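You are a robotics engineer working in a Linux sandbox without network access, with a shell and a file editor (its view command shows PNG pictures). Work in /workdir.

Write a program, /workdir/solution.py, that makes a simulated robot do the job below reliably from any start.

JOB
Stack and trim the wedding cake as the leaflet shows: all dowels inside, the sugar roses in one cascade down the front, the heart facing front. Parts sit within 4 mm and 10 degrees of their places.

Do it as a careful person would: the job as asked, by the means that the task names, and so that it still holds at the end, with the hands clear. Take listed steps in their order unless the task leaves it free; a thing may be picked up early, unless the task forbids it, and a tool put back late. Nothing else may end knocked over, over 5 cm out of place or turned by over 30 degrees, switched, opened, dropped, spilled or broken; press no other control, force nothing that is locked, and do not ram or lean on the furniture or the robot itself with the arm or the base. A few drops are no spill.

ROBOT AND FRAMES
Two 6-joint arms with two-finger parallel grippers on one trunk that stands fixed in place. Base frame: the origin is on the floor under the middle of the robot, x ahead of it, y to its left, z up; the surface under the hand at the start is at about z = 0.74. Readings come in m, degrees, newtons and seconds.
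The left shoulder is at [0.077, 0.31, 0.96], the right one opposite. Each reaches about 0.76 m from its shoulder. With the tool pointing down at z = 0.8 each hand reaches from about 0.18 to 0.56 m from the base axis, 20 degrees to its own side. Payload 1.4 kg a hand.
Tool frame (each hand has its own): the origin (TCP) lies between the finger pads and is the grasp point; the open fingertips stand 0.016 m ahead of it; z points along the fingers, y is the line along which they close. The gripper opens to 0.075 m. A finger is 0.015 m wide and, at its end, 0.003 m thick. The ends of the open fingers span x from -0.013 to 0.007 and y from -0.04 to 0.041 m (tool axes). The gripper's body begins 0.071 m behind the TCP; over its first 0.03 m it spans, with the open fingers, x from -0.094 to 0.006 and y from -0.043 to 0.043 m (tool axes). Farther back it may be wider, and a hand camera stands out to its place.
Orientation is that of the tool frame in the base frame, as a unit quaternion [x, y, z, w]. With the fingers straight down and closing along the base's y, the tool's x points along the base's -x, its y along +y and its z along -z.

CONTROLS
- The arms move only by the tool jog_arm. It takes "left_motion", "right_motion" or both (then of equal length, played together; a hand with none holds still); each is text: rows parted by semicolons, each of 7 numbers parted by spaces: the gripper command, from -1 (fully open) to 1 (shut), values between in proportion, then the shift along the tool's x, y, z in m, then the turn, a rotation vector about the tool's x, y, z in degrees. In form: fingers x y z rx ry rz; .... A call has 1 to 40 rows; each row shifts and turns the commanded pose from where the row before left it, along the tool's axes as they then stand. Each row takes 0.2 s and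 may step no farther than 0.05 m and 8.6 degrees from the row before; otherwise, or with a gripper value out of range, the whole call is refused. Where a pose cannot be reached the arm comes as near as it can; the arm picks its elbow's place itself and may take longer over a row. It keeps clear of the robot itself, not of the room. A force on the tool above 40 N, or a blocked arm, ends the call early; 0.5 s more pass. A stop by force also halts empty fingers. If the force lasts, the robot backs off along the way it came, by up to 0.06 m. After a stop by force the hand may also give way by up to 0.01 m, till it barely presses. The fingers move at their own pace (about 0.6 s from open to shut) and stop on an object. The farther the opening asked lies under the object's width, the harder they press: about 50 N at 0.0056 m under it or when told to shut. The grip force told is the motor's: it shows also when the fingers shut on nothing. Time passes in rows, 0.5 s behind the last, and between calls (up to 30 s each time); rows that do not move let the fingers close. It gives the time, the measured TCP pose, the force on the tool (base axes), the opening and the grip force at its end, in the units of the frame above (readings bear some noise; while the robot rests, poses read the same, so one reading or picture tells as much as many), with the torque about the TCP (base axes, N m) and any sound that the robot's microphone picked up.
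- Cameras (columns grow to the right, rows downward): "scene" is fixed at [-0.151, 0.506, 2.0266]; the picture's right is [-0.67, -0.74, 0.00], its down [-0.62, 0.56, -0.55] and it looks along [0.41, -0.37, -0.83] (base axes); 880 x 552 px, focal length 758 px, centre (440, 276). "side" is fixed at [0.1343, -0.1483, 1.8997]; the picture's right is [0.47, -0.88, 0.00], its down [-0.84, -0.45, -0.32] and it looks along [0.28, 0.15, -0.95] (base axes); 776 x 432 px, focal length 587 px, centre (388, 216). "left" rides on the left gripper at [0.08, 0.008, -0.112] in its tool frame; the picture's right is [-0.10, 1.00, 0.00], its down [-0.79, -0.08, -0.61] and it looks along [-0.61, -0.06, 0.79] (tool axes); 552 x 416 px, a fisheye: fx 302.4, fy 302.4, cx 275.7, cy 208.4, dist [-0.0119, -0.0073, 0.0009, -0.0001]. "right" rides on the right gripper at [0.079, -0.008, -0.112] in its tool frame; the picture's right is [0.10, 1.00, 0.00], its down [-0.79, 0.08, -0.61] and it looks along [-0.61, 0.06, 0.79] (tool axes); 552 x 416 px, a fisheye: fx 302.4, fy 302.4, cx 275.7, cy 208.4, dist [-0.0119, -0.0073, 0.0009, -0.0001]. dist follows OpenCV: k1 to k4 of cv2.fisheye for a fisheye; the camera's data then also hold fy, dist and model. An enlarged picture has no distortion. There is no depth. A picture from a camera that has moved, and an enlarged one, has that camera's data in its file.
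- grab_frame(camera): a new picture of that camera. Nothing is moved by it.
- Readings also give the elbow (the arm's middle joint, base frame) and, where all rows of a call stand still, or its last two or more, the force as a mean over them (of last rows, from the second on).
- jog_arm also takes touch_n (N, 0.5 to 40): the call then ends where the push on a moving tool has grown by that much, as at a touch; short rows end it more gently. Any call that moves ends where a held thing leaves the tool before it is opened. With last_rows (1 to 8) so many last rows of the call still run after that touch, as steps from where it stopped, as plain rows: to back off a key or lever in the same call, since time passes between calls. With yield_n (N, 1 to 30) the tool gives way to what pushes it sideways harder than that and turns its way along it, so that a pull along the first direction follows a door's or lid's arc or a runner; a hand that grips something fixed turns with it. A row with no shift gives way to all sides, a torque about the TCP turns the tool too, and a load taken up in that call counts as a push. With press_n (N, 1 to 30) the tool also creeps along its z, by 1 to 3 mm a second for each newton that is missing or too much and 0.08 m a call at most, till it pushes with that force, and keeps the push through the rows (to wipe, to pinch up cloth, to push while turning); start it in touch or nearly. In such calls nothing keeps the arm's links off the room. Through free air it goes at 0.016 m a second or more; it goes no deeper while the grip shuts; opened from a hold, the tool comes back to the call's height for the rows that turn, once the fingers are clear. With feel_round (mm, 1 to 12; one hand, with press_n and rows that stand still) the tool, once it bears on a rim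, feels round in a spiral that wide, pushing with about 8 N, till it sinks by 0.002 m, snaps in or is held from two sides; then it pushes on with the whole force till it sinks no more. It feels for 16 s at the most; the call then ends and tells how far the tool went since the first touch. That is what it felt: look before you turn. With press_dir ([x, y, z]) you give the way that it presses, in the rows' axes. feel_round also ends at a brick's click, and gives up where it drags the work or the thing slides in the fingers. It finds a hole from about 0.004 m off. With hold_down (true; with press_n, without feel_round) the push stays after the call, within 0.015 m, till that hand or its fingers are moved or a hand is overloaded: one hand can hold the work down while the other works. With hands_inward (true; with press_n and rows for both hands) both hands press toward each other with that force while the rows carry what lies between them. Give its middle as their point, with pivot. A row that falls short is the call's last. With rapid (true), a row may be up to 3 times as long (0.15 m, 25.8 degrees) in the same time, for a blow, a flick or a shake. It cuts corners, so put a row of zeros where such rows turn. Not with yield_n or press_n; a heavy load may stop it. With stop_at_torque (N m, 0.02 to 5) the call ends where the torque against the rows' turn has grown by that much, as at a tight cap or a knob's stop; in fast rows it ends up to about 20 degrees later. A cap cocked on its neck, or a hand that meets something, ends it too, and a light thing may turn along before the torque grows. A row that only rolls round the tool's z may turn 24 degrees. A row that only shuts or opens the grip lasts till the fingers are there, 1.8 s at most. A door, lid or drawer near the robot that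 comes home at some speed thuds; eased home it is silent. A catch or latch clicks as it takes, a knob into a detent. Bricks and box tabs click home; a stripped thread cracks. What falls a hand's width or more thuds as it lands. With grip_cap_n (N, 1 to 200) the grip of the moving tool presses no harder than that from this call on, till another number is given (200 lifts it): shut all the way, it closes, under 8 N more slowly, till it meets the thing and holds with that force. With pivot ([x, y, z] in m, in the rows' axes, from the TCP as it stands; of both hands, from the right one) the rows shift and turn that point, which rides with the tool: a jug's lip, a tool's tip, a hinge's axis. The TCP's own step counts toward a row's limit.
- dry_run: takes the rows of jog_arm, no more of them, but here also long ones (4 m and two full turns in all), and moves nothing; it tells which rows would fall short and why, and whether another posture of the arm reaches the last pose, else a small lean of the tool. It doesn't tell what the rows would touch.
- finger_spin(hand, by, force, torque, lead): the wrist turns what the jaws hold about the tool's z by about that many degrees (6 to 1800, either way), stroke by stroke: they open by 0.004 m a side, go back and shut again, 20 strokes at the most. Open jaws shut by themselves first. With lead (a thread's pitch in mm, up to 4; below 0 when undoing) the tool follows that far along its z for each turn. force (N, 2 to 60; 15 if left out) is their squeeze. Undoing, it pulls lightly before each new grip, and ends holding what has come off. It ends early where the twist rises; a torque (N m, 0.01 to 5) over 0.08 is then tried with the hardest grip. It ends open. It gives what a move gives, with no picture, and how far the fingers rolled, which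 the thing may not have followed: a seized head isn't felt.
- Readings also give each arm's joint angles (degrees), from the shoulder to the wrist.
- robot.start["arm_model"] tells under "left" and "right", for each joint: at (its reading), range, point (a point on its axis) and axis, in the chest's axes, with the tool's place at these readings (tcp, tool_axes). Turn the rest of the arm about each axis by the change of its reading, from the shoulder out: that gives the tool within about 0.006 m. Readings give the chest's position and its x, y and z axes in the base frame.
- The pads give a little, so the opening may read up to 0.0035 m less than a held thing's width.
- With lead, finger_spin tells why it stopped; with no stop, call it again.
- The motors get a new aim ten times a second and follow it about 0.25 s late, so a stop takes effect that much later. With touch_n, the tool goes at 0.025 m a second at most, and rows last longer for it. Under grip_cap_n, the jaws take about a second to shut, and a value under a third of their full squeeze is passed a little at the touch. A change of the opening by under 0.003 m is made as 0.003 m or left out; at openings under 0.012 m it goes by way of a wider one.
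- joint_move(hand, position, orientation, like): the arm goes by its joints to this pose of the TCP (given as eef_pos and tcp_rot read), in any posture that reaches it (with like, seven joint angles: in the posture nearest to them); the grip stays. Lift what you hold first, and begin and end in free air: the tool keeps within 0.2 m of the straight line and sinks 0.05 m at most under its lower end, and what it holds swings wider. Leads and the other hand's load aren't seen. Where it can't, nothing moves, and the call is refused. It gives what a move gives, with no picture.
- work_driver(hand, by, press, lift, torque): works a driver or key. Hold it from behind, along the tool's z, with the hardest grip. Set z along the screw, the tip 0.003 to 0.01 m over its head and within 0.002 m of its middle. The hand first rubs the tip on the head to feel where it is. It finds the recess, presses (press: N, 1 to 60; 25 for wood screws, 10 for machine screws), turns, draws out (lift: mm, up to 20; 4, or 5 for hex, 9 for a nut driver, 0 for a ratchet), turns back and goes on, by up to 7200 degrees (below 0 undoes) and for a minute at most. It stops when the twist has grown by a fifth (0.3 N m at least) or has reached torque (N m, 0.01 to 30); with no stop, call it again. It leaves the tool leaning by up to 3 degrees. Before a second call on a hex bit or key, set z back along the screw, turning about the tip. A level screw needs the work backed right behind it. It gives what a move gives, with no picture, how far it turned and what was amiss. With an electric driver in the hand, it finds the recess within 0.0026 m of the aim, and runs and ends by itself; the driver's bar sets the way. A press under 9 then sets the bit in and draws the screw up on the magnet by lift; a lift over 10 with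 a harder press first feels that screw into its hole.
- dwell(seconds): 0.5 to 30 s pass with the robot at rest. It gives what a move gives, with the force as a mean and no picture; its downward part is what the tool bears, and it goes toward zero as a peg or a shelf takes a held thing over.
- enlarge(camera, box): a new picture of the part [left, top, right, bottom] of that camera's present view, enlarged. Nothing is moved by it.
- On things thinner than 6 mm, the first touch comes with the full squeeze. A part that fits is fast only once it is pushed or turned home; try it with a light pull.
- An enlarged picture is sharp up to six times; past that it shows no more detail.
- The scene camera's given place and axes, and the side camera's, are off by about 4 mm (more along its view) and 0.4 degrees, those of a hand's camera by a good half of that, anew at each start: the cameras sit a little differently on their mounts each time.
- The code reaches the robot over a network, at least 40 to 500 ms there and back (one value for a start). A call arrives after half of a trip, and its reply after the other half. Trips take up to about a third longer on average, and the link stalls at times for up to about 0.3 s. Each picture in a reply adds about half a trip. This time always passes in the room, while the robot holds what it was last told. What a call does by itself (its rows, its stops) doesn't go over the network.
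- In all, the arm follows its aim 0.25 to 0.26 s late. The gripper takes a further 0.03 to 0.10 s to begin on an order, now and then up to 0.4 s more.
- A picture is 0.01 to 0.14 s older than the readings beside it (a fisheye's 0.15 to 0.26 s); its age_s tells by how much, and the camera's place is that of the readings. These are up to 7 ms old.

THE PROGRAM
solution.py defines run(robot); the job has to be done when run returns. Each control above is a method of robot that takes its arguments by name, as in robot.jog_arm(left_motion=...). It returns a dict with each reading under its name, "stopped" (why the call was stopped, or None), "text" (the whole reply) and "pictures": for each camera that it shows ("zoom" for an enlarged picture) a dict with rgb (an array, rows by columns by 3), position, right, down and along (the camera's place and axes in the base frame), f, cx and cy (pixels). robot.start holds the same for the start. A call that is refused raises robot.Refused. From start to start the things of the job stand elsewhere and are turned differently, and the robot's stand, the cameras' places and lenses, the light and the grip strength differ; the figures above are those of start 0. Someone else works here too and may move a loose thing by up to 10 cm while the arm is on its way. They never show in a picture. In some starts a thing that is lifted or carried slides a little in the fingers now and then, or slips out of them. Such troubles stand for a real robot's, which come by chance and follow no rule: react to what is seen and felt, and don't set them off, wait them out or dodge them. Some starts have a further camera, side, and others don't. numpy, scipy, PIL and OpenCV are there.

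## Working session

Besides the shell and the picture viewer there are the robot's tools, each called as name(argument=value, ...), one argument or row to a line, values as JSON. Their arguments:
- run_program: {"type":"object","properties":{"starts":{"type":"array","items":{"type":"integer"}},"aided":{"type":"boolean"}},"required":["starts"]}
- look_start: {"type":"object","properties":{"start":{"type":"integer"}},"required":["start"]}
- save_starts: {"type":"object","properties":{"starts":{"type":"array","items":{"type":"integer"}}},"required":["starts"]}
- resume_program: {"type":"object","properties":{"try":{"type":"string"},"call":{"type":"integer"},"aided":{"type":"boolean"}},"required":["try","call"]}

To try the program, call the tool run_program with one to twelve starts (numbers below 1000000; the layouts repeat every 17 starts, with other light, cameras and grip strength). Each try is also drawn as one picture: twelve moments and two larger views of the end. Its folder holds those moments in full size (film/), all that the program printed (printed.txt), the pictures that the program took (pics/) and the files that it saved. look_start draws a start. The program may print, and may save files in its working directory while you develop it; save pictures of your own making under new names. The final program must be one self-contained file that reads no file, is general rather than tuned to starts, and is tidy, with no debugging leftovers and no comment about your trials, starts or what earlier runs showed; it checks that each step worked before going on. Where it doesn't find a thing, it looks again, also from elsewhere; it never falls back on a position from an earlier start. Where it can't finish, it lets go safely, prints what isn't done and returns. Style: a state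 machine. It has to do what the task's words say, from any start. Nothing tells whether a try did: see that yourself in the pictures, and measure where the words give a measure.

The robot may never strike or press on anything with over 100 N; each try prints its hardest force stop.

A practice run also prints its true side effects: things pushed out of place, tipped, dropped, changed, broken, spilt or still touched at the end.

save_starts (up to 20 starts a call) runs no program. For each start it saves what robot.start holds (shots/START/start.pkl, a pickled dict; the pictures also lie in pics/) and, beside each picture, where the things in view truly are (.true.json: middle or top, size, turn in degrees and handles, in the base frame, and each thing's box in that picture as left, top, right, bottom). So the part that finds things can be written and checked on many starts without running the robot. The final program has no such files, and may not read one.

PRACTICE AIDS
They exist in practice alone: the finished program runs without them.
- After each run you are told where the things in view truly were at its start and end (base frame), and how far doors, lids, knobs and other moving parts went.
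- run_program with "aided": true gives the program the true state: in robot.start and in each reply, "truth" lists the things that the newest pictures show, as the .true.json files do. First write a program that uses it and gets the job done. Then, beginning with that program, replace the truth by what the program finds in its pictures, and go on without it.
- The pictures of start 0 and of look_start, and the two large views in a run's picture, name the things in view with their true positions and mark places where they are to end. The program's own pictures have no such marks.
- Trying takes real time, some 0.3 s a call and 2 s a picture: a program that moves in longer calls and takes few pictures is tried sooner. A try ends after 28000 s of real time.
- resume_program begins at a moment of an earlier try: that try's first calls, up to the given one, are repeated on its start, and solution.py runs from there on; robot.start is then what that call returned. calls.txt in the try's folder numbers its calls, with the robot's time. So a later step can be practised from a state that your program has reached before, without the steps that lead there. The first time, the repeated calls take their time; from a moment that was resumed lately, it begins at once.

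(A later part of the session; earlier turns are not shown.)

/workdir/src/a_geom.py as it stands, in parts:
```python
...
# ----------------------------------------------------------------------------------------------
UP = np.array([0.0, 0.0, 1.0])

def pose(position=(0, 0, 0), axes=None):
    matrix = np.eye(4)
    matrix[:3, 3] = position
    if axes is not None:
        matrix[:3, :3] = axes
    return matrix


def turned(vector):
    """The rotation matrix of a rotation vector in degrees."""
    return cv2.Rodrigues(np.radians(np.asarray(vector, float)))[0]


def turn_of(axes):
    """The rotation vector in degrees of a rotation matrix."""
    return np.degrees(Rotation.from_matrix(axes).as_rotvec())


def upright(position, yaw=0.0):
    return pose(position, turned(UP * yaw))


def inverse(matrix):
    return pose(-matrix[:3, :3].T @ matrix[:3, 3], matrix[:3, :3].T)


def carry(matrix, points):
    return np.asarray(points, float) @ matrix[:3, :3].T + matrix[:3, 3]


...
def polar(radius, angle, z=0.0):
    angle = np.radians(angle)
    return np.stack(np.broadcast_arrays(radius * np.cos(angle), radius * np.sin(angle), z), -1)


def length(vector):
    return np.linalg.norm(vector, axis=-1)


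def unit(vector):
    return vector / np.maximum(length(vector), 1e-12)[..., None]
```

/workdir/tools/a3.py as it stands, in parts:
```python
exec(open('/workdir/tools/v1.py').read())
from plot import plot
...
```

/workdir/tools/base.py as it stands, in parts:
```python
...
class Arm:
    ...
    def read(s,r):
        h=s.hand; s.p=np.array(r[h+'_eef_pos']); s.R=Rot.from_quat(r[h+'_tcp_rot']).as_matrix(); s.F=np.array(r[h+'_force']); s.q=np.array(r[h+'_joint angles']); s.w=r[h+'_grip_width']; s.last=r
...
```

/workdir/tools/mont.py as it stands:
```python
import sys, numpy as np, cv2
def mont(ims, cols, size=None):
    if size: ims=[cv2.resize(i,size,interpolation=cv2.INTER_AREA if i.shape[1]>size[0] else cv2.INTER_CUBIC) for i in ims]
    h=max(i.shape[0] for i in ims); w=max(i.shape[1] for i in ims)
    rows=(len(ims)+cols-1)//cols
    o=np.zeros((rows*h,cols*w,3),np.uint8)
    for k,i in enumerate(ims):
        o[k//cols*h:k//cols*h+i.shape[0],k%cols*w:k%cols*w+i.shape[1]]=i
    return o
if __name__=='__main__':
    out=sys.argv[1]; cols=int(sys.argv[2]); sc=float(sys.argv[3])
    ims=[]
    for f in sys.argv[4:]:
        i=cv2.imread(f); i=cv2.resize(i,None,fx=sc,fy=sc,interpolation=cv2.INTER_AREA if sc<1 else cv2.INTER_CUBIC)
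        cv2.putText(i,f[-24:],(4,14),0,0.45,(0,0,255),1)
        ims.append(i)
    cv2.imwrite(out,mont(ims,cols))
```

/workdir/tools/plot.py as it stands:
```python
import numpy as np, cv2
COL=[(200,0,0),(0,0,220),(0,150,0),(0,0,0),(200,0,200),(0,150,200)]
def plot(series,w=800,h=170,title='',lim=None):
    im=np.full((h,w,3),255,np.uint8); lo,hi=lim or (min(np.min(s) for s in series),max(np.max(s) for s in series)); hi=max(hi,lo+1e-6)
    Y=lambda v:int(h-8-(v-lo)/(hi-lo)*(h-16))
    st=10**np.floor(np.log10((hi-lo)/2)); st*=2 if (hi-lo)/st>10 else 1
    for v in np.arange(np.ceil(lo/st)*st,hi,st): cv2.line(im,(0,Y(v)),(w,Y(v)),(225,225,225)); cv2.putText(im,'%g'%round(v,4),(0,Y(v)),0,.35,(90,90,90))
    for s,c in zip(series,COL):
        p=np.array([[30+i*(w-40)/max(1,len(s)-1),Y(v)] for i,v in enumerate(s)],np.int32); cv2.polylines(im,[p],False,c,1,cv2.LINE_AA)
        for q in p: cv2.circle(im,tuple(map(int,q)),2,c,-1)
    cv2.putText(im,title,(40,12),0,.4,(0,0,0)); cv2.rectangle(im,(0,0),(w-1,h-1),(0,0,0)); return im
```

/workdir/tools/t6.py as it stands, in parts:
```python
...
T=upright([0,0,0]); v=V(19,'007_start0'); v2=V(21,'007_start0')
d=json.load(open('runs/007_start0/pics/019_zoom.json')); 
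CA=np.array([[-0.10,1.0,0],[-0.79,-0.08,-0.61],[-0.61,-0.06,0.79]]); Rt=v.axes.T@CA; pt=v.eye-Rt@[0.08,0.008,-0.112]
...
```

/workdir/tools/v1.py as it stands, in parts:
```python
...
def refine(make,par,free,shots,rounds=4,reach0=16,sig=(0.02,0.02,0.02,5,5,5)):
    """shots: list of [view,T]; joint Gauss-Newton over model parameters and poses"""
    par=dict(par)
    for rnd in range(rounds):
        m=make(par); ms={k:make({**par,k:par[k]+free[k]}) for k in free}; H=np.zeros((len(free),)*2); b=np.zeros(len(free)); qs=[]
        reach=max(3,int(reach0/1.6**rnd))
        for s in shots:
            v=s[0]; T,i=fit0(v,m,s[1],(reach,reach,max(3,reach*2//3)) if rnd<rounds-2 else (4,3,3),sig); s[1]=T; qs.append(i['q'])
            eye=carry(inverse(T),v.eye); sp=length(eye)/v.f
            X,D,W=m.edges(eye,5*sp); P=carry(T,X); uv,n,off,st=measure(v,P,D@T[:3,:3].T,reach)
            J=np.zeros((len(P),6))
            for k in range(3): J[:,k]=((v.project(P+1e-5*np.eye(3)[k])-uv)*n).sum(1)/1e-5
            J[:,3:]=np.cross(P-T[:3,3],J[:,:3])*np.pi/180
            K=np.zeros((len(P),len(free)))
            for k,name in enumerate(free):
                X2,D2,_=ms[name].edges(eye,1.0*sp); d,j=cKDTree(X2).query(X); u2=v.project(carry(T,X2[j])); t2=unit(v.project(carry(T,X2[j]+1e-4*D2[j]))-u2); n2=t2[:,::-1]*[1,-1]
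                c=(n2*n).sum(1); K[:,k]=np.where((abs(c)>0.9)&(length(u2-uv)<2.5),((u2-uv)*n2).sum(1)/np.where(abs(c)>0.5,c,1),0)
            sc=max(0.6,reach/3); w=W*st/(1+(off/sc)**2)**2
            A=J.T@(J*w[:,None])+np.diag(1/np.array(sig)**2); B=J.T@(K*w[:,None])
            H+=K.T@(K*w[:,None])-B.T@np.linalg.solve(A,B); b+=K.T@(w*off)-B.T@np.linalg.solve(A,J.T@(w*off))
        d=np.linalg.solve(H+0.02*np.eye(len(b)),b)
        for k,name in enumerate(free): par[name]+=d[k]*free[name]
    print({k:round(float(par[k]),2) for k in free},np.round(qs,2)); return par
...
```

View /workdir/my/m1.png

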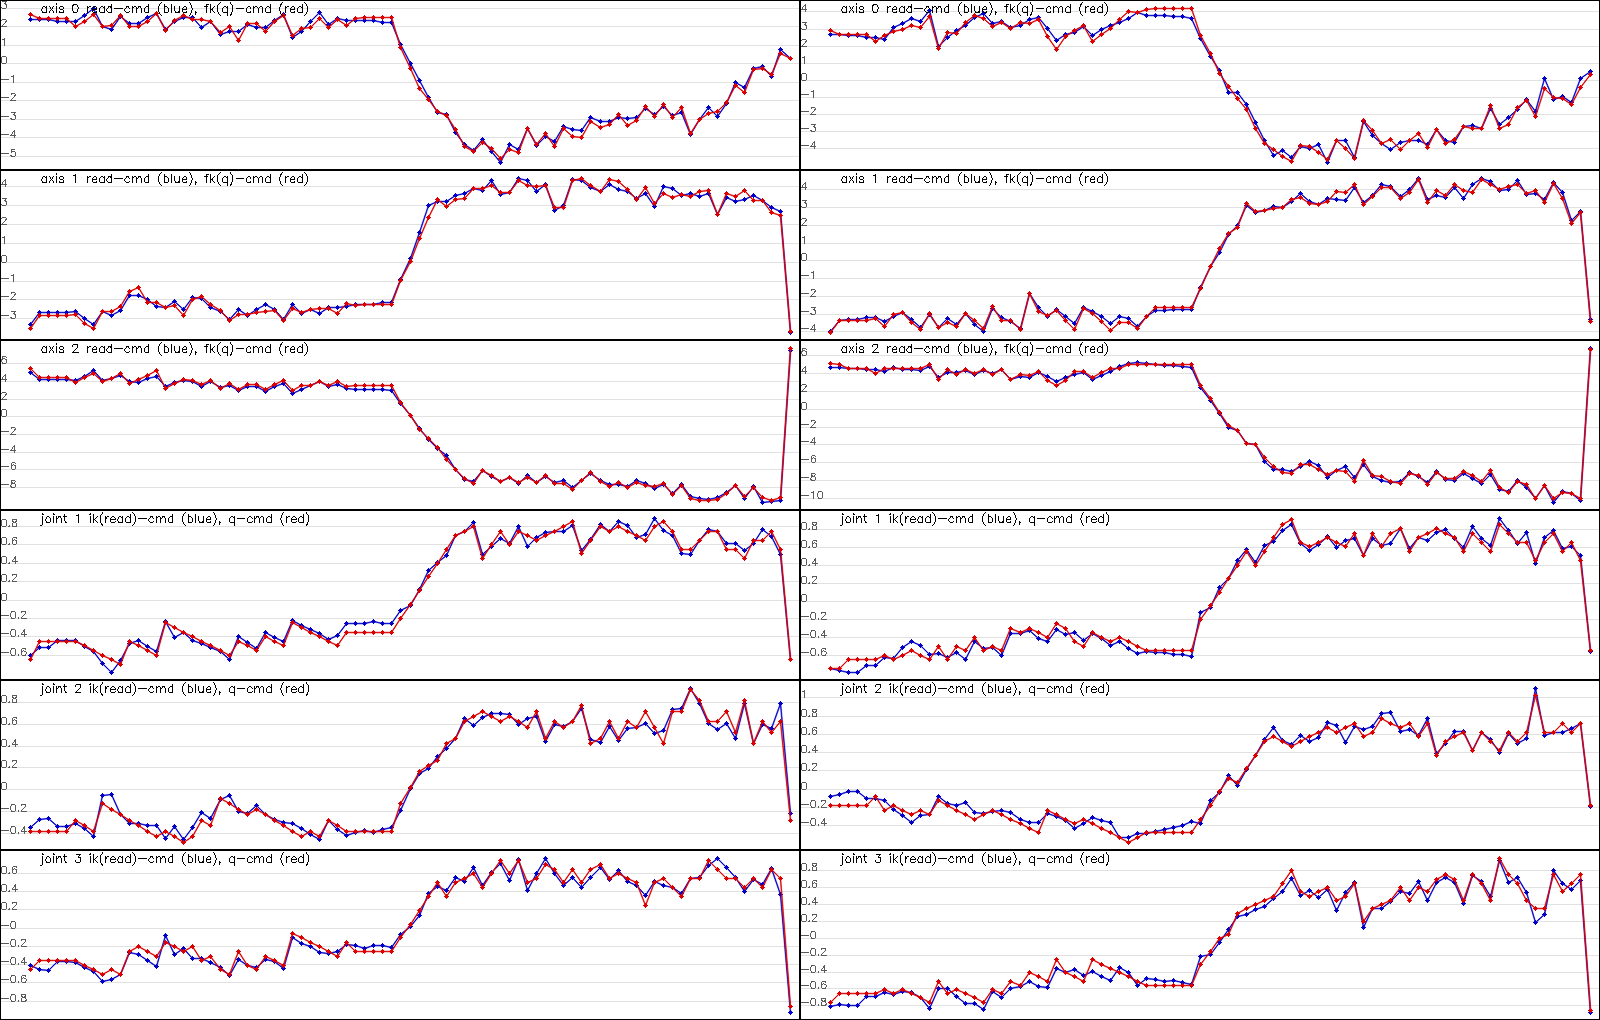

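```bash
cd /workdir; cp -r src src_old; cat > src/b_view.py <<'E'
# ----------------------------------------------------------------------------------------------
# Pictures
# ----------------------------------------------------------------------------------------------
def ramp(value, low, high):
    return np.clip((value - low) / (high - low), 0, 1)


class View:
    """A picture together with the camera that took it."""

    def __init__(self, picture):
        self.colours = cv2.GaussianBlur(np.asarray(picture["rgb"], np.float32), (0, 0), 0.8)
        self.size = np.array(self.colours.shape[1::-1])
        self.eye = np.array(picture["position"], float)
        u, _, v = np.linalg.svd(np.array([picture["right"], picture["down"], picture["along"]], float))
        self.axes = u @ v
        self.f = picture["f"]
        self.centre = np.array([picture["cx"], picture["cy"]]) - 0.5
        self.fisheye = picture["dist"] if picture.get("model") == "fisheye" else None
        self.hidden = np.zeros(self.colours.shape[:2], np.uint8)

    def move(self, matrix):
        self.eye, self.axes = carry(matrix, self.eye), self.axes @ matrix[:3, :3].T

    def project(self, points):
        """Pixels of points given in the base frame."""
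        local = (points - self.eye) @ self.axes.T
        if self.fisheye is None:
            return self.centre + self.f * local[..., :2] / np.maximum(local[..., 2:], 1e-3)
        aside = np.maximum(length(local[..., :2]), 1e-9)
        angle = np.arctan2(aside, local[..., 2])
        bent = angle * np.polyval([*self.fisheye[::-1], 1], np.minimum(angle, 1.4) ** 2)
        return self.centre + self.f * local[..., :2] * (bent / aside)[..., None]

    def behind(self, models, margin=0.002):
        """This view with the parts masked that the models cover."""
        masked = copy.copy(self)
        masked.hidden = self.hidden.copy()
        for solid in (solid for model in models for solid in model.solids):
            depth = (solid.middle - self.eye) @ self.axes[2]
            if depth > 0.02:
                rim = along_loop(solid.outline(self.eye), 0.004)[0]
                corners = [np.clip(self.project(rim), -8000, 8000).round().astype(np.int32)]
                cv2.fillPoly(masked.hidden, corners, 1)
                cv2.polylines(masked.hidden, corners, True, 1, int(2 * margin * self.f / depth) + 1)
        return masked

    def shows(self, pixels):
        inside = np.all((pixels > 2) & (pixels < self.size - 3), -1)
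        if self.fisheye is not None:
            inside &= length(pixels - self.centre) < 1.03 * self.f
        return inside & (self.sample(self.hidden, pixels)[..., 0] == 0)

    @staticmethod
    def sample(image, pixels):
        grid = pixels.astype(np.float32).reshape(pixels.shape[0], -1, 2)
        values = cv2.remap(image, grid, None, cv2.INTER_LINEAR, borderMode=cv2.BORDER_REPLICATE)
        return values.reshape(*pixels.shape[:-1], -1)

    def tones(self, pixels):
        """Brightness, redness and yellowness at the pixels, on a log scale."""
        red, green, blue = np.moveaxis(np.log(self.sample(self.colours, pixels) + 20), -1, 0)
        return (red + green + blue) / 3, red - green, (red + green) / 2 - blue

    def likeness(self, colour, points):
        """How well the picture has the named colour at the points, from 0 to 1."""
        bright, red, yellow = self.tones(self.project(points))
        if colour == "cream":
            return ramp(bright, 4.55, 4.8) * ramp(yellow, 0.0, 0.12) * ramp(red + yellow / 2, 0.46, 0.34)
        if colour == "wood":
            return ramp(red + yellow, 0.25, 0.5) * ramp(bright, 5.45, 5.2)
        if colour == "green":
            return ramp(yellow / 2 - red, 0.08, 0.25) * ramp(yellow, -0.08, 0.04)
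        if colour == "pink":
            return ramp(red - yellow / 2, 0.05, 0.15) * ramp(red, 0.15, 0.25)
        return ramp(yellow, -0.1, -0.3)
E
sed -i '1s/.*/import copy\n\nimport cv2/' src/a_geom.py
cat > src/c_model.py <<'E'
# ----------------------------------------------------------------------------------------------
# Shapes: convex solids, and lines drawn on them
# ----------------------------------------------------------------------------------------------
class Solid:
    """The convex hull of some points. Its outline counts as an edge with the given weight."""

    def __init__(self, points, weight=1.0, planes=None):
        self.points, self.weight = np.asarray(points, float).reshape(-1, 3), weight
        self.planes = np.unique(ConvexHull(self.points).equations.round(6), axis=0) if planes is None else planes
        self.middle = (self.points.min(0) + self.points.max(0)) / 2
        self.radius = length(self.points - self.middle).max()

    def moved(self, matrix, weight):
        return Solid(carry(matrix, self.points), self.weight * weight, self.planes @ inverse(matrix))

    def entry(self, eye, rays):
        """How far along each unit ray the solid begins; infinite where the ray misses it."""
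        distance = np.full(len(rays), np.inf)
        offset = self.middle - eye
        near = offset @ offset - (rays @ offset) ** 2 < self.radius ** 2
        if near.any():
            rate = rays[near] @ self.planes[:, :3].T
            rate[rate == 0] = 1e-12
            cross = -(self.planes[:, :3] @ eye + self.planes[:, 3]) / rate
            enters = np.where(rate < 0, cross, -np.inf).max(1)
            leaves = np.where(rate > 0, cross, np.inf).min(1)
            distance[near] = np.where((enters < leaves) & (enters > 0), enters, np.inf)
        return distance

    def outline(self, eye):
        """The corners of the silhouette as it is seen from the eye."""
        along = unit(self.middle - eye)
        across = unit(np.cross(along, [0.31, 0.53, 0.79]))
        local = (self.points - eye) @ np.array([across, np.cross(along, across), along]).T
        flat = 1000 * local[:, :2] / np.maximum(local[:, 2:], 1e-4)
        return self.points[cv2.convexHull(flat.astype(np.float32), returnPoints=False)[:, 0]]


def lathe(profile, at=(0, 0, 0), sides=24):
    """The points of a round body; the profile lists (radius, height) in millimetres."""
    angles = np.arange(sides) * 360 / sides
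    grown = MM / np.cos(np.pi / sides) ** 0.7
    return np.concatenate([polar(radius * grown, angles, z * MM) for radius, z in profile]) + at


def boxed(profile):
    """The points of a body with corners; the profile lists (depth, width, height) in millimetres."""
    return MM * np.array([[sx * depth / 2, sy * width / 2, z] for depth, width, z in profile
                          for sx, sy in ((-1, -1), (-1, 1), (1, 1), (1, -1))])


def along_loop(corners, spacing, least=12):
    """Evenly spaced points on a closed line, and the line's direction at them."""
    closed = np.vstack([corners, corners[:1]])
    way = np.concatenate([[0], np.cumsum(length(np.diff(closed, axis=0)))])
    count = max(least, int(way[-1] / spacing))
    steps = (np.arange(count) + 0.5) * way[-1] / count
    piece = np.searchsorted(way, steps) - 1
    direction = unit(closed[piece + 1] - closed[piece])
    return closed[piece] + direction * (steps - way[piece])[:, None], direction


class Model:
    """Solids, and closed lines drawn on them (the rims of holes, the edges of faces)."""

    def __init__(self, solids=(), lines=()):
        self.solids, self.lines = list(solids), list(lines)

    def __add__(self, other):
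        return Model(self.solids + other.solids, self.lines + other.lines)

    def moved(self, matrix, weight=1.0):
        return Model([solid.moved(matrix, weight) for solid in self.solids],
                     [(carry(matrix, line), own * weight) for line, own in self.lines])

    def clearance(self, points, far=0.1):
        """The distance of each point from the solids, rather too small than too great, and at most far."""
        distance = np.full(points.shape[:-1], far)
        for solid in self.solids:
            around = length(points - solid.middle) - solid.radius
            near = around < distance
            if near.any():
                faces = (points[near] @ solid.planes[:, :3].T + solid.planes[:, 3]).max(1)
                distance[near] = np.minimum(distance[near], np.maximum(faces, around[near]))
        return distance

    def edges(self, eye, spacing):
        """Points on the edges that the eye sees, the edges' direction there, and their weights."""
        loops = [(solid.outline(eye), solid.weight, index) for index, solid in enumerate(self.solids) if solid.weight]
        loops += [(line, weight, -1) for line, weight in self.lines if weight]
        pieces = [along_loop(line, spacing) for line, _, _ in loops]
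        points, directions = (np.concatenate(column) for column in zip(*pieces))
        weights, owners = np.repeat([loop[1:] for loop in loops], [len(piece[0]) for piece in pieces], axis=0).T
        rays, distance = unit(points - eye), length(points - eye)
        seen = np.ones(len(points), bool)
        for index, solid in enumerate(self.solids):
            seen &= (owners == index) | (solid.entry(eye, rays) > distance - 0.0006)
        return points[seen], directions[seen], weights[seen]


E
sed -i 's/^UP = np.array(\[0.0, 0.0, 1.0\])/MM = 0.001\nUP = np.array([0.0, 0.0, 1.0])/' src/a_geom.py
cat > src/e_fit.py <<'E'
# ----------------------------------------------------------------------------------------------
# Fitting a model to the edges in a picture
# ----------------------------------------------------------------------------------------------
def nearest_edges(view, points, directions, reach):
    """For each point: its pixel, the edge's normal, the way to the best edge across it, and that edge's strength."""
    pixels = view.project(points)
    tangent = unit(view.project(points + 1e-4 * directions) - pixels)
    normal = tangent[:, ::-1] * [1, -1]
    steps = np.arange(-reach - 2, reach + 3)
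    line = pixels[:, None] + steps[:, None] * normal[:, None]
    profile = sum(view.sample(view.colours, line + side * tangent[:, None]) for side in (-1.5, 0, 1.5)) / 3
    change = length(profile[:, 2:] - profile[:, :-2])
    before, here, after = change[:, :-2], change[:, 1:-1], change[:, 2:]
    strength = here / (profile[:, 2:-2].mean(-1) + 60)
    score = np.minimum(strength, 0.15 + 0.2 * strength) * np.exp(-(steps[2:-2] / reach) ** 2)
    score *= (here >= after) & (here > before)
    best = np.arange(len(points)), score.argmax(1)
    bend = np.minimum(before[best] - 2 * here[best] + after[best], -1e-9)
    offset = steps[2:-2][best[1]] + np.clip(0.5 * (before[best] - after[best]) / bend, -0.5, 0.5)
    usable = (score[best] > 0) & view.shows(pixels) & view.shows(pixels + offset[:, None] * normal)
    return pixels, normal, offset, usable * ramp(strength[best], 0.02, 0.08)


def fit(view, model, guess, spread, reach):
    """Moves the model from the guess till its edges lie on the picture's.

    spread: how far the guess may be off, as three shifts and three turns (base axes).
    reach: how far from the model's edges the picture is searched at first, in metres.
    Returns the pose, and the share of the visible edges that the picture confirms.
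    """
    placed, prior = guess, np.diag(np.asarray(spread, float) ** -2)
    scale = view.f / length(view.eye - guess[:3, 3])
    widest = np.clip(reach * scale, 3, 60)
    for window in [*np.geomspace(widest, 3, 1 + int(2.5 * np.log(widest / 3))).round().astype(int), 3]:
        local, directions, weights = model.edges(carry(inverse(placed), view.eye), 5 / scale)
        points = carry(placed, local)
        shown = view.shows(view.project(points)) if len(points) else np.zeros(0, bool)
        if shown.sum() < 10:
            return guess, 0.0
        points, directions, weights = points[shown], directions[shown] @ placed[:3, :3].T, weights[shown]
        pixels, normal, offset, strength = nearest_edges(view, points, directions, window)
        slide = np.stack([((view.project(points + 1e-5 * axis) - pixels) * normal).sum(1) for axis in np.eye(3)], 1) / 1e-5
        rates = np.hstack([slide, np.radians(np.cross(points - placed[:3, 3], slide))])
        gone = np.concatenate([placed[:3, 3] - guess[:3, 3], turn_of(placed[:3, :3] @ guess[:3, :3].T)])
        step = np.zeros(6)
        for width in np.geomspace(window, max(0.7, window / 5), 6):
            trust = 0.25 * weights * strength / (width + (offset - rates @ step) ** 2 / width) ** 2
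            step = np.linalg.solve(rates.T @ (rates * trust[:, None]) + prior, rates.T @ (trust * offset) - prior @ gone)
        placed = pose(placed[:3, 3] + step[:3], turned(step[3:]) @ placed[:3, :3])
    confirmed = (strength > 0.15) & (abs(offset - rates @ step) < max(1.0, 0.0003 * scale))
    return placed, weights @ confirmed / (weights.sum() + 3)


E
cat > tools/v2.py <<'E'
import json,glob,pickle,time,os,sys
for _f in sorted(glob.glob('/workdir/src/*.py')): exec(compile(open(_f).read(),_f,'exec'))
sys.path.insert(0,'/workdir/tools'); from mont import mont
from plot import plot
from scipy.spatial import cKDTree
np.set_printoptions(precision=4,suppress=True,linewidth=200)
def loadp(f):
    d=json.load(open(f.replace('.png','.json'))); d['rgb']=cv2.imread(f)[:,:,::-1]; return d
def load(f): return View(loadp(f))
def draw(view,model,T,info=None,sc=1,im=None,col=(0,0,255),gain=1):
    if im is None:
        im=np.clip(view.colours[:,:,::-1]*gain,0,255).astype(np.uint8); im[view.hidden>0]//=2
        im=cv2.resize(im,None,fx=sc,fy=sc,interpolation=cv2.INTER_CUBIC)
    if model is not None:
        eye=carry(inverse(T),view.eye); X,D,W=model.edges(eye,5*length(eye)/view.f)
        for u in view.project(carry(T,X)):
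            if abs(u).max()<5000: cv2.circle(im,tuple(np.round(((u+.5)*sc-.5)*16).astype(int)),14,col,-1,cv2.LINE_AA,4)
    if info: cv2.putText(im,info,(4,14),0,0.5,(0,255,0),1)
    return im
def ray(v,uv):
    d=(np.array(uv,float)-v.centre)/v.f
    if v.fisheye is not None:
        r=length(d); th=r
        for _ in range(5): th=r/np.polyval([*v.fisheye[::-1],1],th*th)
        d=d/r*np.tan(th)
    return unit(np.r_[d,1]@v.axes)
def back(v,T,uv,axis,val):
    e=carry(inverse(T),v.eye); r=ray(v,uv)@T[:3,:3]; return (e+r*(val-e[axis])/r[axis])*1000
def refine(make,par,free,shots,rounds=5,reach0=8,sig=(0.02,0.02,0.02,5,5,5),anchored=False):
    """shots: list of [view,T]; joint Gauss-Newton over model parameters and poses"""
    par=dict(par); T0=[s[1].copy() for s in shots]; Pi=np.diag(1/np.array(sig)**2)
    for rnd in range(rounds):
        m=make(par); ms={k:make({**par,k:par[k]+free[k]}) for k in free}; H=np.zeros((len(free),)*2); b=np.zeros(len(free)); qs=[]
        reach=max(3,int(reach0/1.6**rnd))
        for s,t0 in zip(shots,T0):
            v=s[0]; sp=length(v.eye-s[1][:3,3])/v.f
            T,q=fit(v,m,t0 if anchored else s[1],sig,0.006 if anchored else reach*sp); s[1]=T; qs.append(q)
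            eye=carry(inverse(T),v.eye)
            X,D,W=m.edges(eye,5*sp); P=carry(T,X); uv,n,off,st=nearest_edges(v,P,D@T[:3,:3].T,reach)
            J=np.zeros((len(P),6))
            for k in range(3): J[:,k]=((v.project(P+1e-5*np.eye(3)[k])-uv)*n).sum(1)/1e-5
            J[:,3:]=np.cross(P-T[:3,3],J[:,:3])*np.pi/180
            K=np.zeros((len(P),len(free)))
            for k,name in enumerate(free):
                X2,D2,_=ms[name].edges(eye,1.0*sp); d,j=cKDTree(X2).query(X); u2=v.project(carry(T,X2[j])); t2=unit(v.project(carry(T,X2[j]+1e-4*D2[j]))-u2); n2=t2[:,::-1]*[1,-1]
                c=(n2*n).sum(1); K[:,k]=np.where((abs(c)>0.9)&(length(u2-uv)<2.5),((u2-uv)*n2).sum(1)/np.where(abs(c)>0.5,c,1),0)
            sc=max(0.7,reach/3); w=0.25*W*st/(1+(off/sc)**2)**2
            gone=np.r_[T[:3,3]-t0[:3,3],turn_of(T[:3,:3]@t0[:3,:3].T)]*anchored
            A=J.T@(J*w[:,None])+Pi; B=J.T@(K*w[:,None])
            H+=K.T@(K*w[:,None])-B.T@np.linalg.solve(A,B); b+=K.T@(w*off)-B.T@np.linalg.solve(A,J.T@(w*off)-Pi@gone)
        d=np.linalg.solve(H+0.01*np.eye(len(b)),b)
        for k,name in enumerate(free): par[name]+=d[k]*free[name]
    print({k:round(float(par[k]),2) for k in free},np.round(qs,2)); return par
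E
cat > tools/c3.py <<'E'
exec(open('/workdir/tools/v2.py').read())
def fingers(p,w=37.5):
    S=[]
    for sy in (-1,1):
        pts=[(p['xt'],0,16),(p['xt'],p['yt'],16),(p['xf'],0,16),(p['xf'],1.5,16),(-50,p['y1'],-35),(-93,p['y2'],-55),(-93,6,-64),(p['xc'],0,-64),(p['xc'],p['ya'],p['za']),(p['xc'],p['yb'],-60)]
        S.append(Solid([(x*MM,sy*(w+p['w']+y)*MM,z*MM) for x,y,z in pts]))
    S.append(Solid(boxed([(110,150,-56),(110,150,-100)])+[-0.044,0,0],0))
    return Model(S)
shots=[]
for n in range(17):
  s=pickle.load(open('shots/%d/start.pkl'%n,'rb'))
  for h in ('left','right'):
    v=View(s['pictures'][h]); T=pose(s[h+'_eef_pos'],Rotation.from_quat(s[h+'_tcp_rot']).as_matrix()); v.move(inverse(T)); shots.append([v,np.eye(4)])
par=dict(xt=6.5,yt=2.5,xf=-4.5,y1=0,y2=0,xc=6.5,ya=24,za=-48,yb=27,w=0)
sig=(.002,.002,.002,.25,.25,.25)
par=refine(fingers,par,dict(xt=.3,yt=.3,xf=.3,y2=.3,ya=.3,za=1,yb=.3),shots,6,8,sig,True)
P=np.array([s[1][:3,3] for s in shots])*1000; print(P[::2].mean(0),P[1::2].mean(0),P.std(0)); print(P.round(1).T)
cv2.imwrite('my/m1.png',mont([draw(s[0],fingers(par),s[1],sc=1.5,gain=1.5)[180:] for s in (shots[4],shots[27],shots[6],shots[9])],2))
E
python tools/c3.py
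```

```text
{'xt': 4.88, 'yt': 0.18, 'xf': -5.46, 'y2': 7.26, 'ya': 22.38, 'za': -51.88, 'yb': 24.92} [0.45 0.57 0.52 0.65 0.41 0.57 0.38 0.51 0.57 0.51 0.48 0.54 0.59 0.57 0.53 0.62 0.48 0.56 0.57 0.59 0.56 0.36 0.53 0.6  0.36 0.6  0.5  0.43 0.54 0.53 0.57 0.4  0.53 0.54]
[ 0.639  -0.238  -0.4425] [ 0.153   0.147  -0.3256] [1.6642 1.3588 1.1954]
[[ 2.2  1.9  1.2 -1.   2.8 -2.2  1.4  1.2  1.  -1.9  0.1 -1.7 -1.4 -0.3 -4.2 -1.3  0.6 -0.8  0.7  0.2 -1.   1.4  3.6 -0.5  2.5  1.1  1.3  3.4 -0.   0.5  0.2  0.6 -0.1  2.2]
 [-1.7  2.6  0.9  2.3 -0.2  2.5  0.3  0.2  1.4  1.7  0.9 -0.8 -0.1 -1.1  0.2 -1.6 -0.1  0.4 -2.   0.7  0.1  1.1  0.3  1.2 -0.7  0.3 -0.3 -0.7 -1.3 -3.9 -1.4 -1.5 -0.4 -0.8]
 [-0.5  0.5 -0.8  0.9 -0.4 -0.8 -1.6 -3.   1.4 -0.   0.1  1.5 -0.3  0.5  0.7  1.  -1.8  1.5 -2.6 -0.6  1.5 -0.7  1.   0.4 -0.6 -0.8 -0.7 -1.3 -1.4 -0.7 -0.3 -0.8 -1.  -3.1]]
```

View /workdir/my/m1.png

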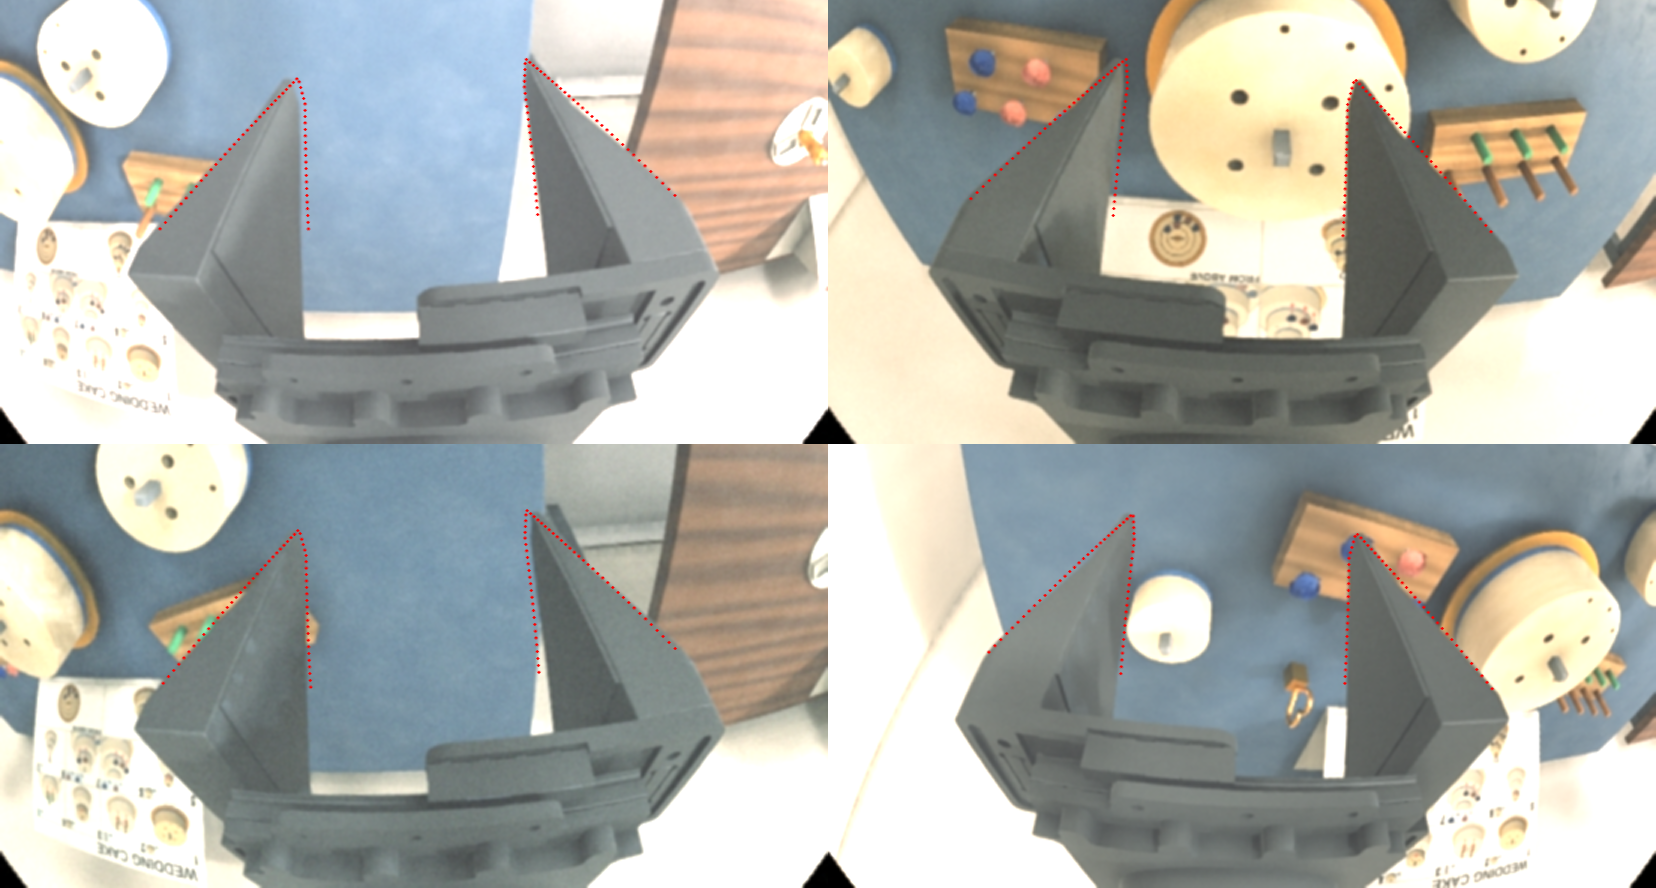

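```bash
cd /workdir; python - <<'E'
s=open('tools/c3.py').read()
a=s.index('def fingers'); b=s.index('shots=[]')
s=s[:a]+'''def fingers(p,w=37.5):
    S=[]
    for sy in (-1,1):
        tip=[(p['xt'],p['w'],16),(p['xt'],p['yt'],16),(p['xf'],p['w'],16),(p['xf'],2,16)]
        mid=[(6,p['w'],p['zm']),(6,p['ym'],p['zm']),(-6+p['zm']-16,p['y1'],p['zm']),(-6+p['zm']-16,5,p['zm'])]
        base=[(6,1,-62),(6,p['yb'],-62),(6,p['ya'],p['za']),(-90,p['y2'],-62),(-90,8,-62)]
        for pts in (tip+mid,mid+base): S.append(Solid([(x*MM,sy*(w+y)*MM,z*MM) for x,y,z in pts]))
    S.append(Solid(boxed([(110,150,-62),(110,150,-100)])+[-0.044,0,0],0))
    return Model(S)
'''+s[b:]
s=s.replace("par=dict(xt=6.5,yt=2.5,xf=-4.5,y1=0,y2=0,xc=6.5,ya=24,za=-48,yb=27,w=0)","par=dict(xt=6,yt=2.5,xf=-5,y1=1.5,y2=4,ya=23,za=-50,yb=26,w=1,zm=-10,ym=8)")
s=s.replace("dict(xt=.3,yt=.3,xf=.3,y2=.3,ya=.3,za=1,yb=.3),shots,6,8","dict(xt=.3,yt=.3,xf=.3,y1=.3,y2=.3,ya=.3,za=1,yb=.3,w=.2,ym=.3),shots,10,8")
open('tools/c3.py','w').write(s)
E
python tools/c3.py
```

```text
{'xt': 5.31, 'yt': 3.21, 'xf': -6.74, 'y1': 1.48, 'y2': 7.99, 'ya': 22.65, 'za': -47.94, 'yb': 26.45, 'w': 0.24, 'ym': 7.04} [0.69 0.71 0.73 0.75 0.73 0.64 0.64 0.7  0.72 0.72 0.64 0.68 0.73 0.73 0.69 0.74 0.72 0.71 0.72 0.76 0.7  0.54 0.69 0.74 0.68 0.71 0.68 0.74 0.69 0.7  0.75 0.75 0.72 0.75]
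[ 0.3289 -0.3482 -0.2887] [-0.2867  0.1707  0.2383] [2.1173 1.5002 2.0989]
[[ 2.6  1.5  0.4 -1.4  3.8 -2.8  2.2  0.7  0.5 -2.7 -0.5 -2.8 -2.2 -1.1 -5.8 -2.   0.  -1.4  0.1 -0.7 -1.5  1.7  3.6 -1.2  3.1  0.7  1.1  3.7 -0.8 -0.2 -0.4  1.4 -0.5  1.7]
 [-1.2  2.8  0.8  2.5 -1.   2.6  1.1  0.3  1.3  1.8  0.7 -0.8 -0.2 -1.1  0.1 -1.6 -0.2  0.5 -2.1  0.8  0.   1.8  0.2  1.3 -1.5  0.4 -0.4 -1.3 -1.5 -3.9 -1.6 -2.5 -0.6 -0.7]
 [-1.8  1.5 -0.1  2.1 -3.2 -0.1 -4.3 -2.5  2.6  0.6  1.   3.6  0.5  1.7  2.1  2.7 -1.2  3.1 -2.1  0.1  3.1 -1.9  1.9  1.4 -3.   0.   0.1 -2.8 -1.   0.1  0.6 -3.2 -0.2 -2.4]]
```

View /workdir/my/m1.png

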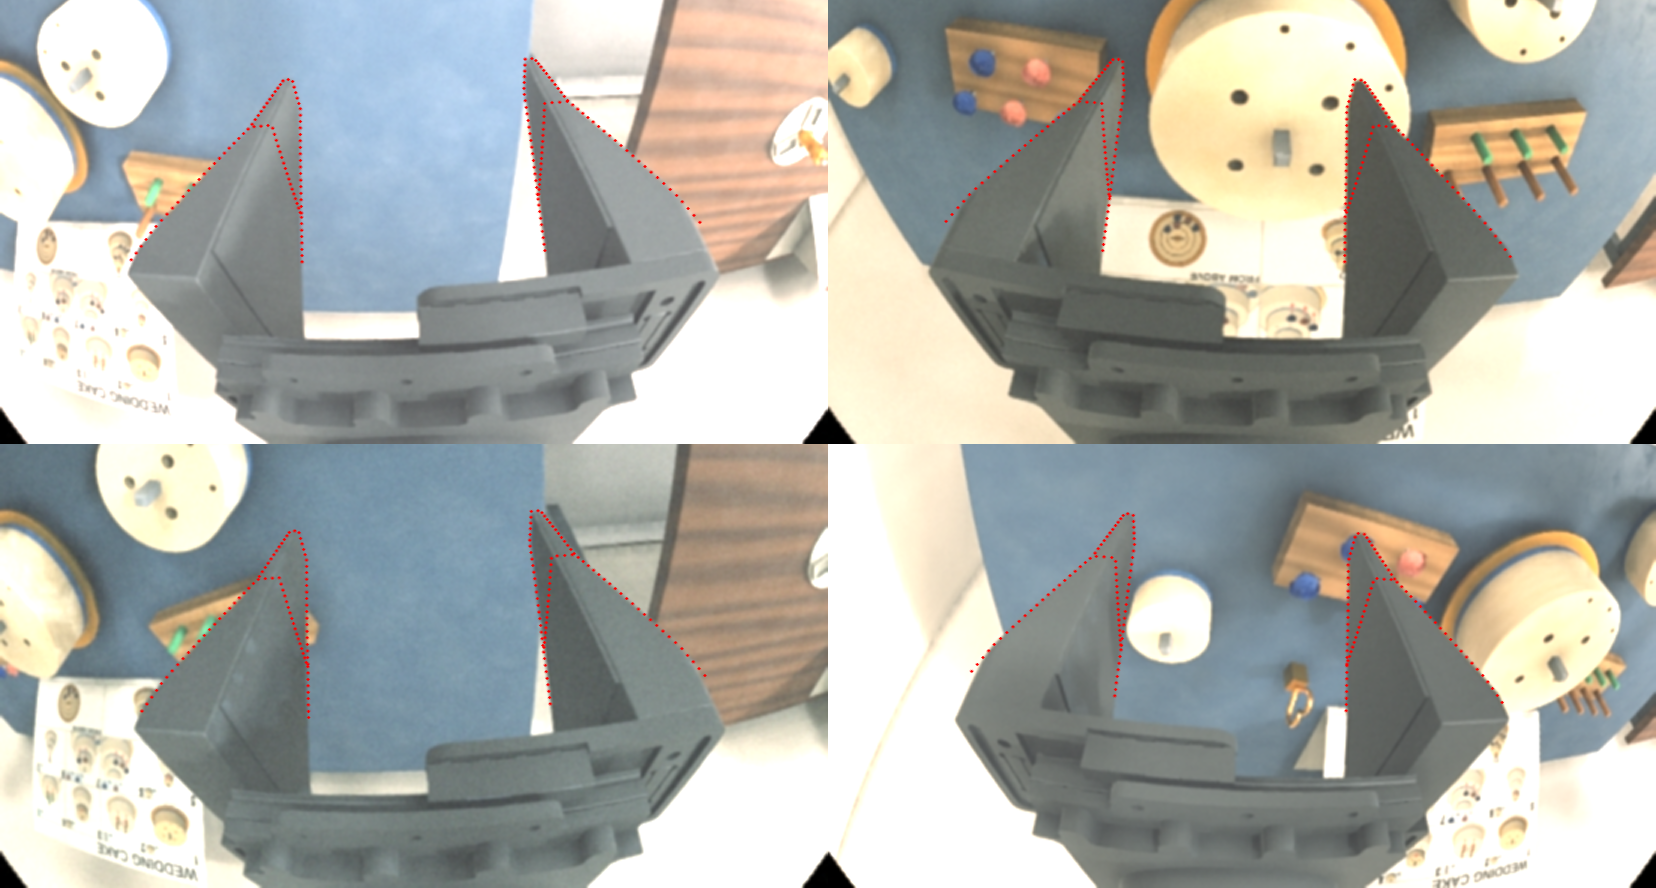

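```bash
cd /workdir; python tools/mont.py my/m1.png 8 0.36 runs/014_start0/pics/*_zoom.png runs/007_start0/pics/0{19,21,55,57}_zoom.png; ls runs/014_start0/pics/*.png | wc -l; ls runs/007_start0/pics/*.png | tr '\n' ' ' | sed 's#runs/007_start0/pics/##g'
```

```text
39
000_left.png 000_right.png 000_scene.png 000_side.png 003_left.png 004_zoom.png 010_left.png 012_zoom.png 014_left.png 015_zoom.png 018_left.png 019_zoom.png 020_left.png 021_zoom.png 026_right.png 027_zoom.png 029_right.png 030_zoom.png 031_right.png 032_zoom.png 033_scene.png 034_zoom.png 035_side.png 036_zoom.png 040_right.png 041_zoom.png 047_right.png 048_zoom.png 050_right.png 052_zoom.png 054_right.png 055_zoom.png 056_right.png 057_zoom.png 063_left.png 064_zoom.png 065_left.png 066_zoom.png 067_scene.png 068_zoom.png 069_side.png 070_zoom.png 
```

View /workdir/my/m1.png

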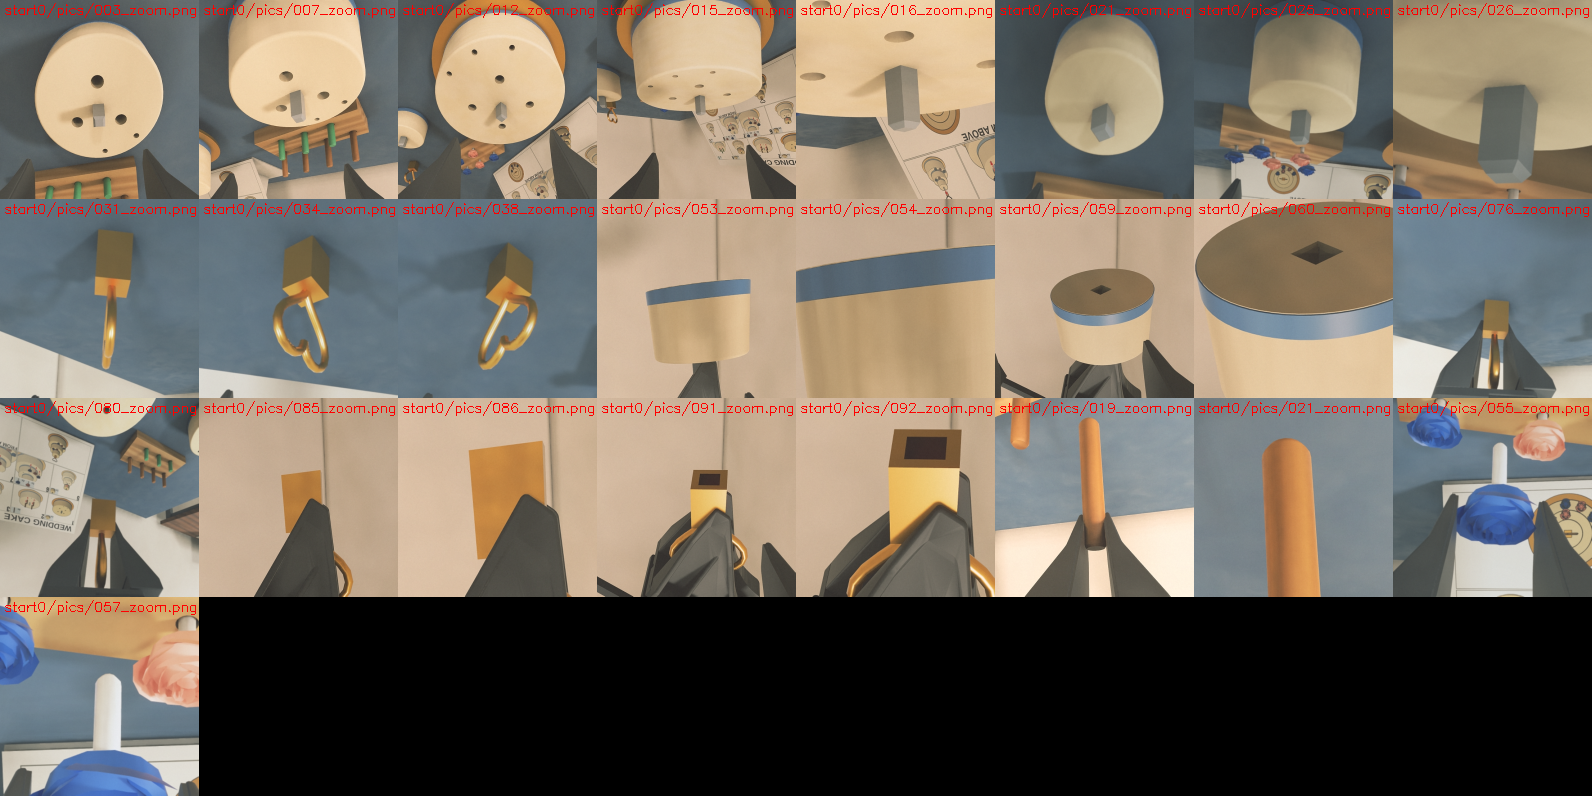

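```bash
cd /workdir; cat > tools/c4.py <<'E'
exec(open('/workdir/tools/v2.py').read())
V=lambda n,r='014_start0':load('runs/%s/pics/%03d_zoom.png'%(r,n))
ims=[]
def job(mk,par,free,sh,sig=(0.02,0.02,0.02,5,5,5),k=3,r0=0.025):
    for s in sh: s[1]=fit(s[0],mk(par),s[1],sig,r0)[0]
    par=refine(mk,par,free,sh,7,8,sig)
    for s in sh[:k]: ims.append(draw(s[0],mk(par),s[1]))
    return sh
def tier(p,R,H,holes,board=False):
    rr=p['rr']; prof=[(R,-H+10)]+[(R-rr+rr*np.cos(a),-rr+rr*np.sin(a)) for a in np.radians([0,45,90])]
    S=[Solid(lathe(prof,sides=60)),Solid(boxed([(p['pw'],p['pw'],0),(p['pw'],p['pw'],p['ph']-p['c2']),(p['pw']-2*p['c1'],p['pw']-2*p['c1'],p['ph'])])),Solid(lathe([(R+p['rb'],-H),(R+p['rb'],-H+10)],sides=60),0.3)]
    if board: S.append(Solid(lathe([(p['B'],-H),(p['B'],-H-p['bt'])],sides=60),0.5))
    return Model(S,[(lathe([(d/2,0)],polar(r*MM,a)),2.0) for r,a,d in holes])
base=dict(rr=3,pw=12,ph=30,c1=2,c2=3,rb=0.4,dd=13,dr=6.5)
md=lambda p:tier(p,70,p['H'],[(p['r1'],a,p['dd']) for a in (0,120,-120)]+[(p['r2'],p[a],p['dr']) for a in ('a1','a2')])
job(md,dict(base,H=62,r1=29,r2=58,a1=186,a2=230),dict(H=.2,r1=.2,r2=.2,a1=.2,a2=.2,dd=.2,dr=.2,rr=.3,pw=.2,ph=.2),[[V(n),upright([0.388,0.21,0.802],180)] for n in (3,7)])
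lg=lambda p:tier(p,100,p['H'],[(p['r1'],a,p['dd']) for a in (45,135,-135,-45)]+[(p['r2'],p[a],p['dr']) for a in ('a1','a2','a3')],True)
job(lg,dict(base,H=80,r1=46,r2=88,a1=124,a2=154,a3=184,B=118,bt=1),dict(H=.2,r1=.2,r2=.2,a1=.2,a2=.2,a3=.2,dd=.2,dr=.2,rr=.3,pw=.2,ph=.2,B=.2),[[V(n),upright([0.45,-0.1,0.85],0)] for n in (12,15)])
sm=lambda p:tier(p,42.5,p['H'],[])
job(sm,dict(base,H=56,ph=24),dict(H=.2,rr=.3,pw=.2,ph=.2,c1=.1,c2=.1,rb=.1),[[V(n),upright([0.375,-0.352,0.796],-57)] for n in (21,25)])
cv2.imwrite('my/m1.png',mont(ims,3))
E
python tools/c4.py
```

```text
{'H': 61.96, 'r1': 29.03, 'r2': 58.06, 'a1': 186.0, 'a2': 229.98, 'dd': 13.08, 'dr': 6.51, 'rr': 2.82, 'pw': 12.05, 'ph': 29.91} [0.97 0.98]
{'H': 80.02, 'r1': 46.09, 'r2': 88.14, 'a1': 124.03, 'a2': 153.99, 'a3': 184.03, 'dd': 13.01, 'dr': 6.61, 'rr': 2.66, 'pw': 12.19, 'ph': 29.89, 'B': 117.98} [0.99 0.27]
{'H': 55.59, 'rr': 2.79, 'pw': 12.06, 'ph': 23.95, 'c1': 2.04, 'c2': 3.04, 'rb': 0.27} [0.98 0.98]
```

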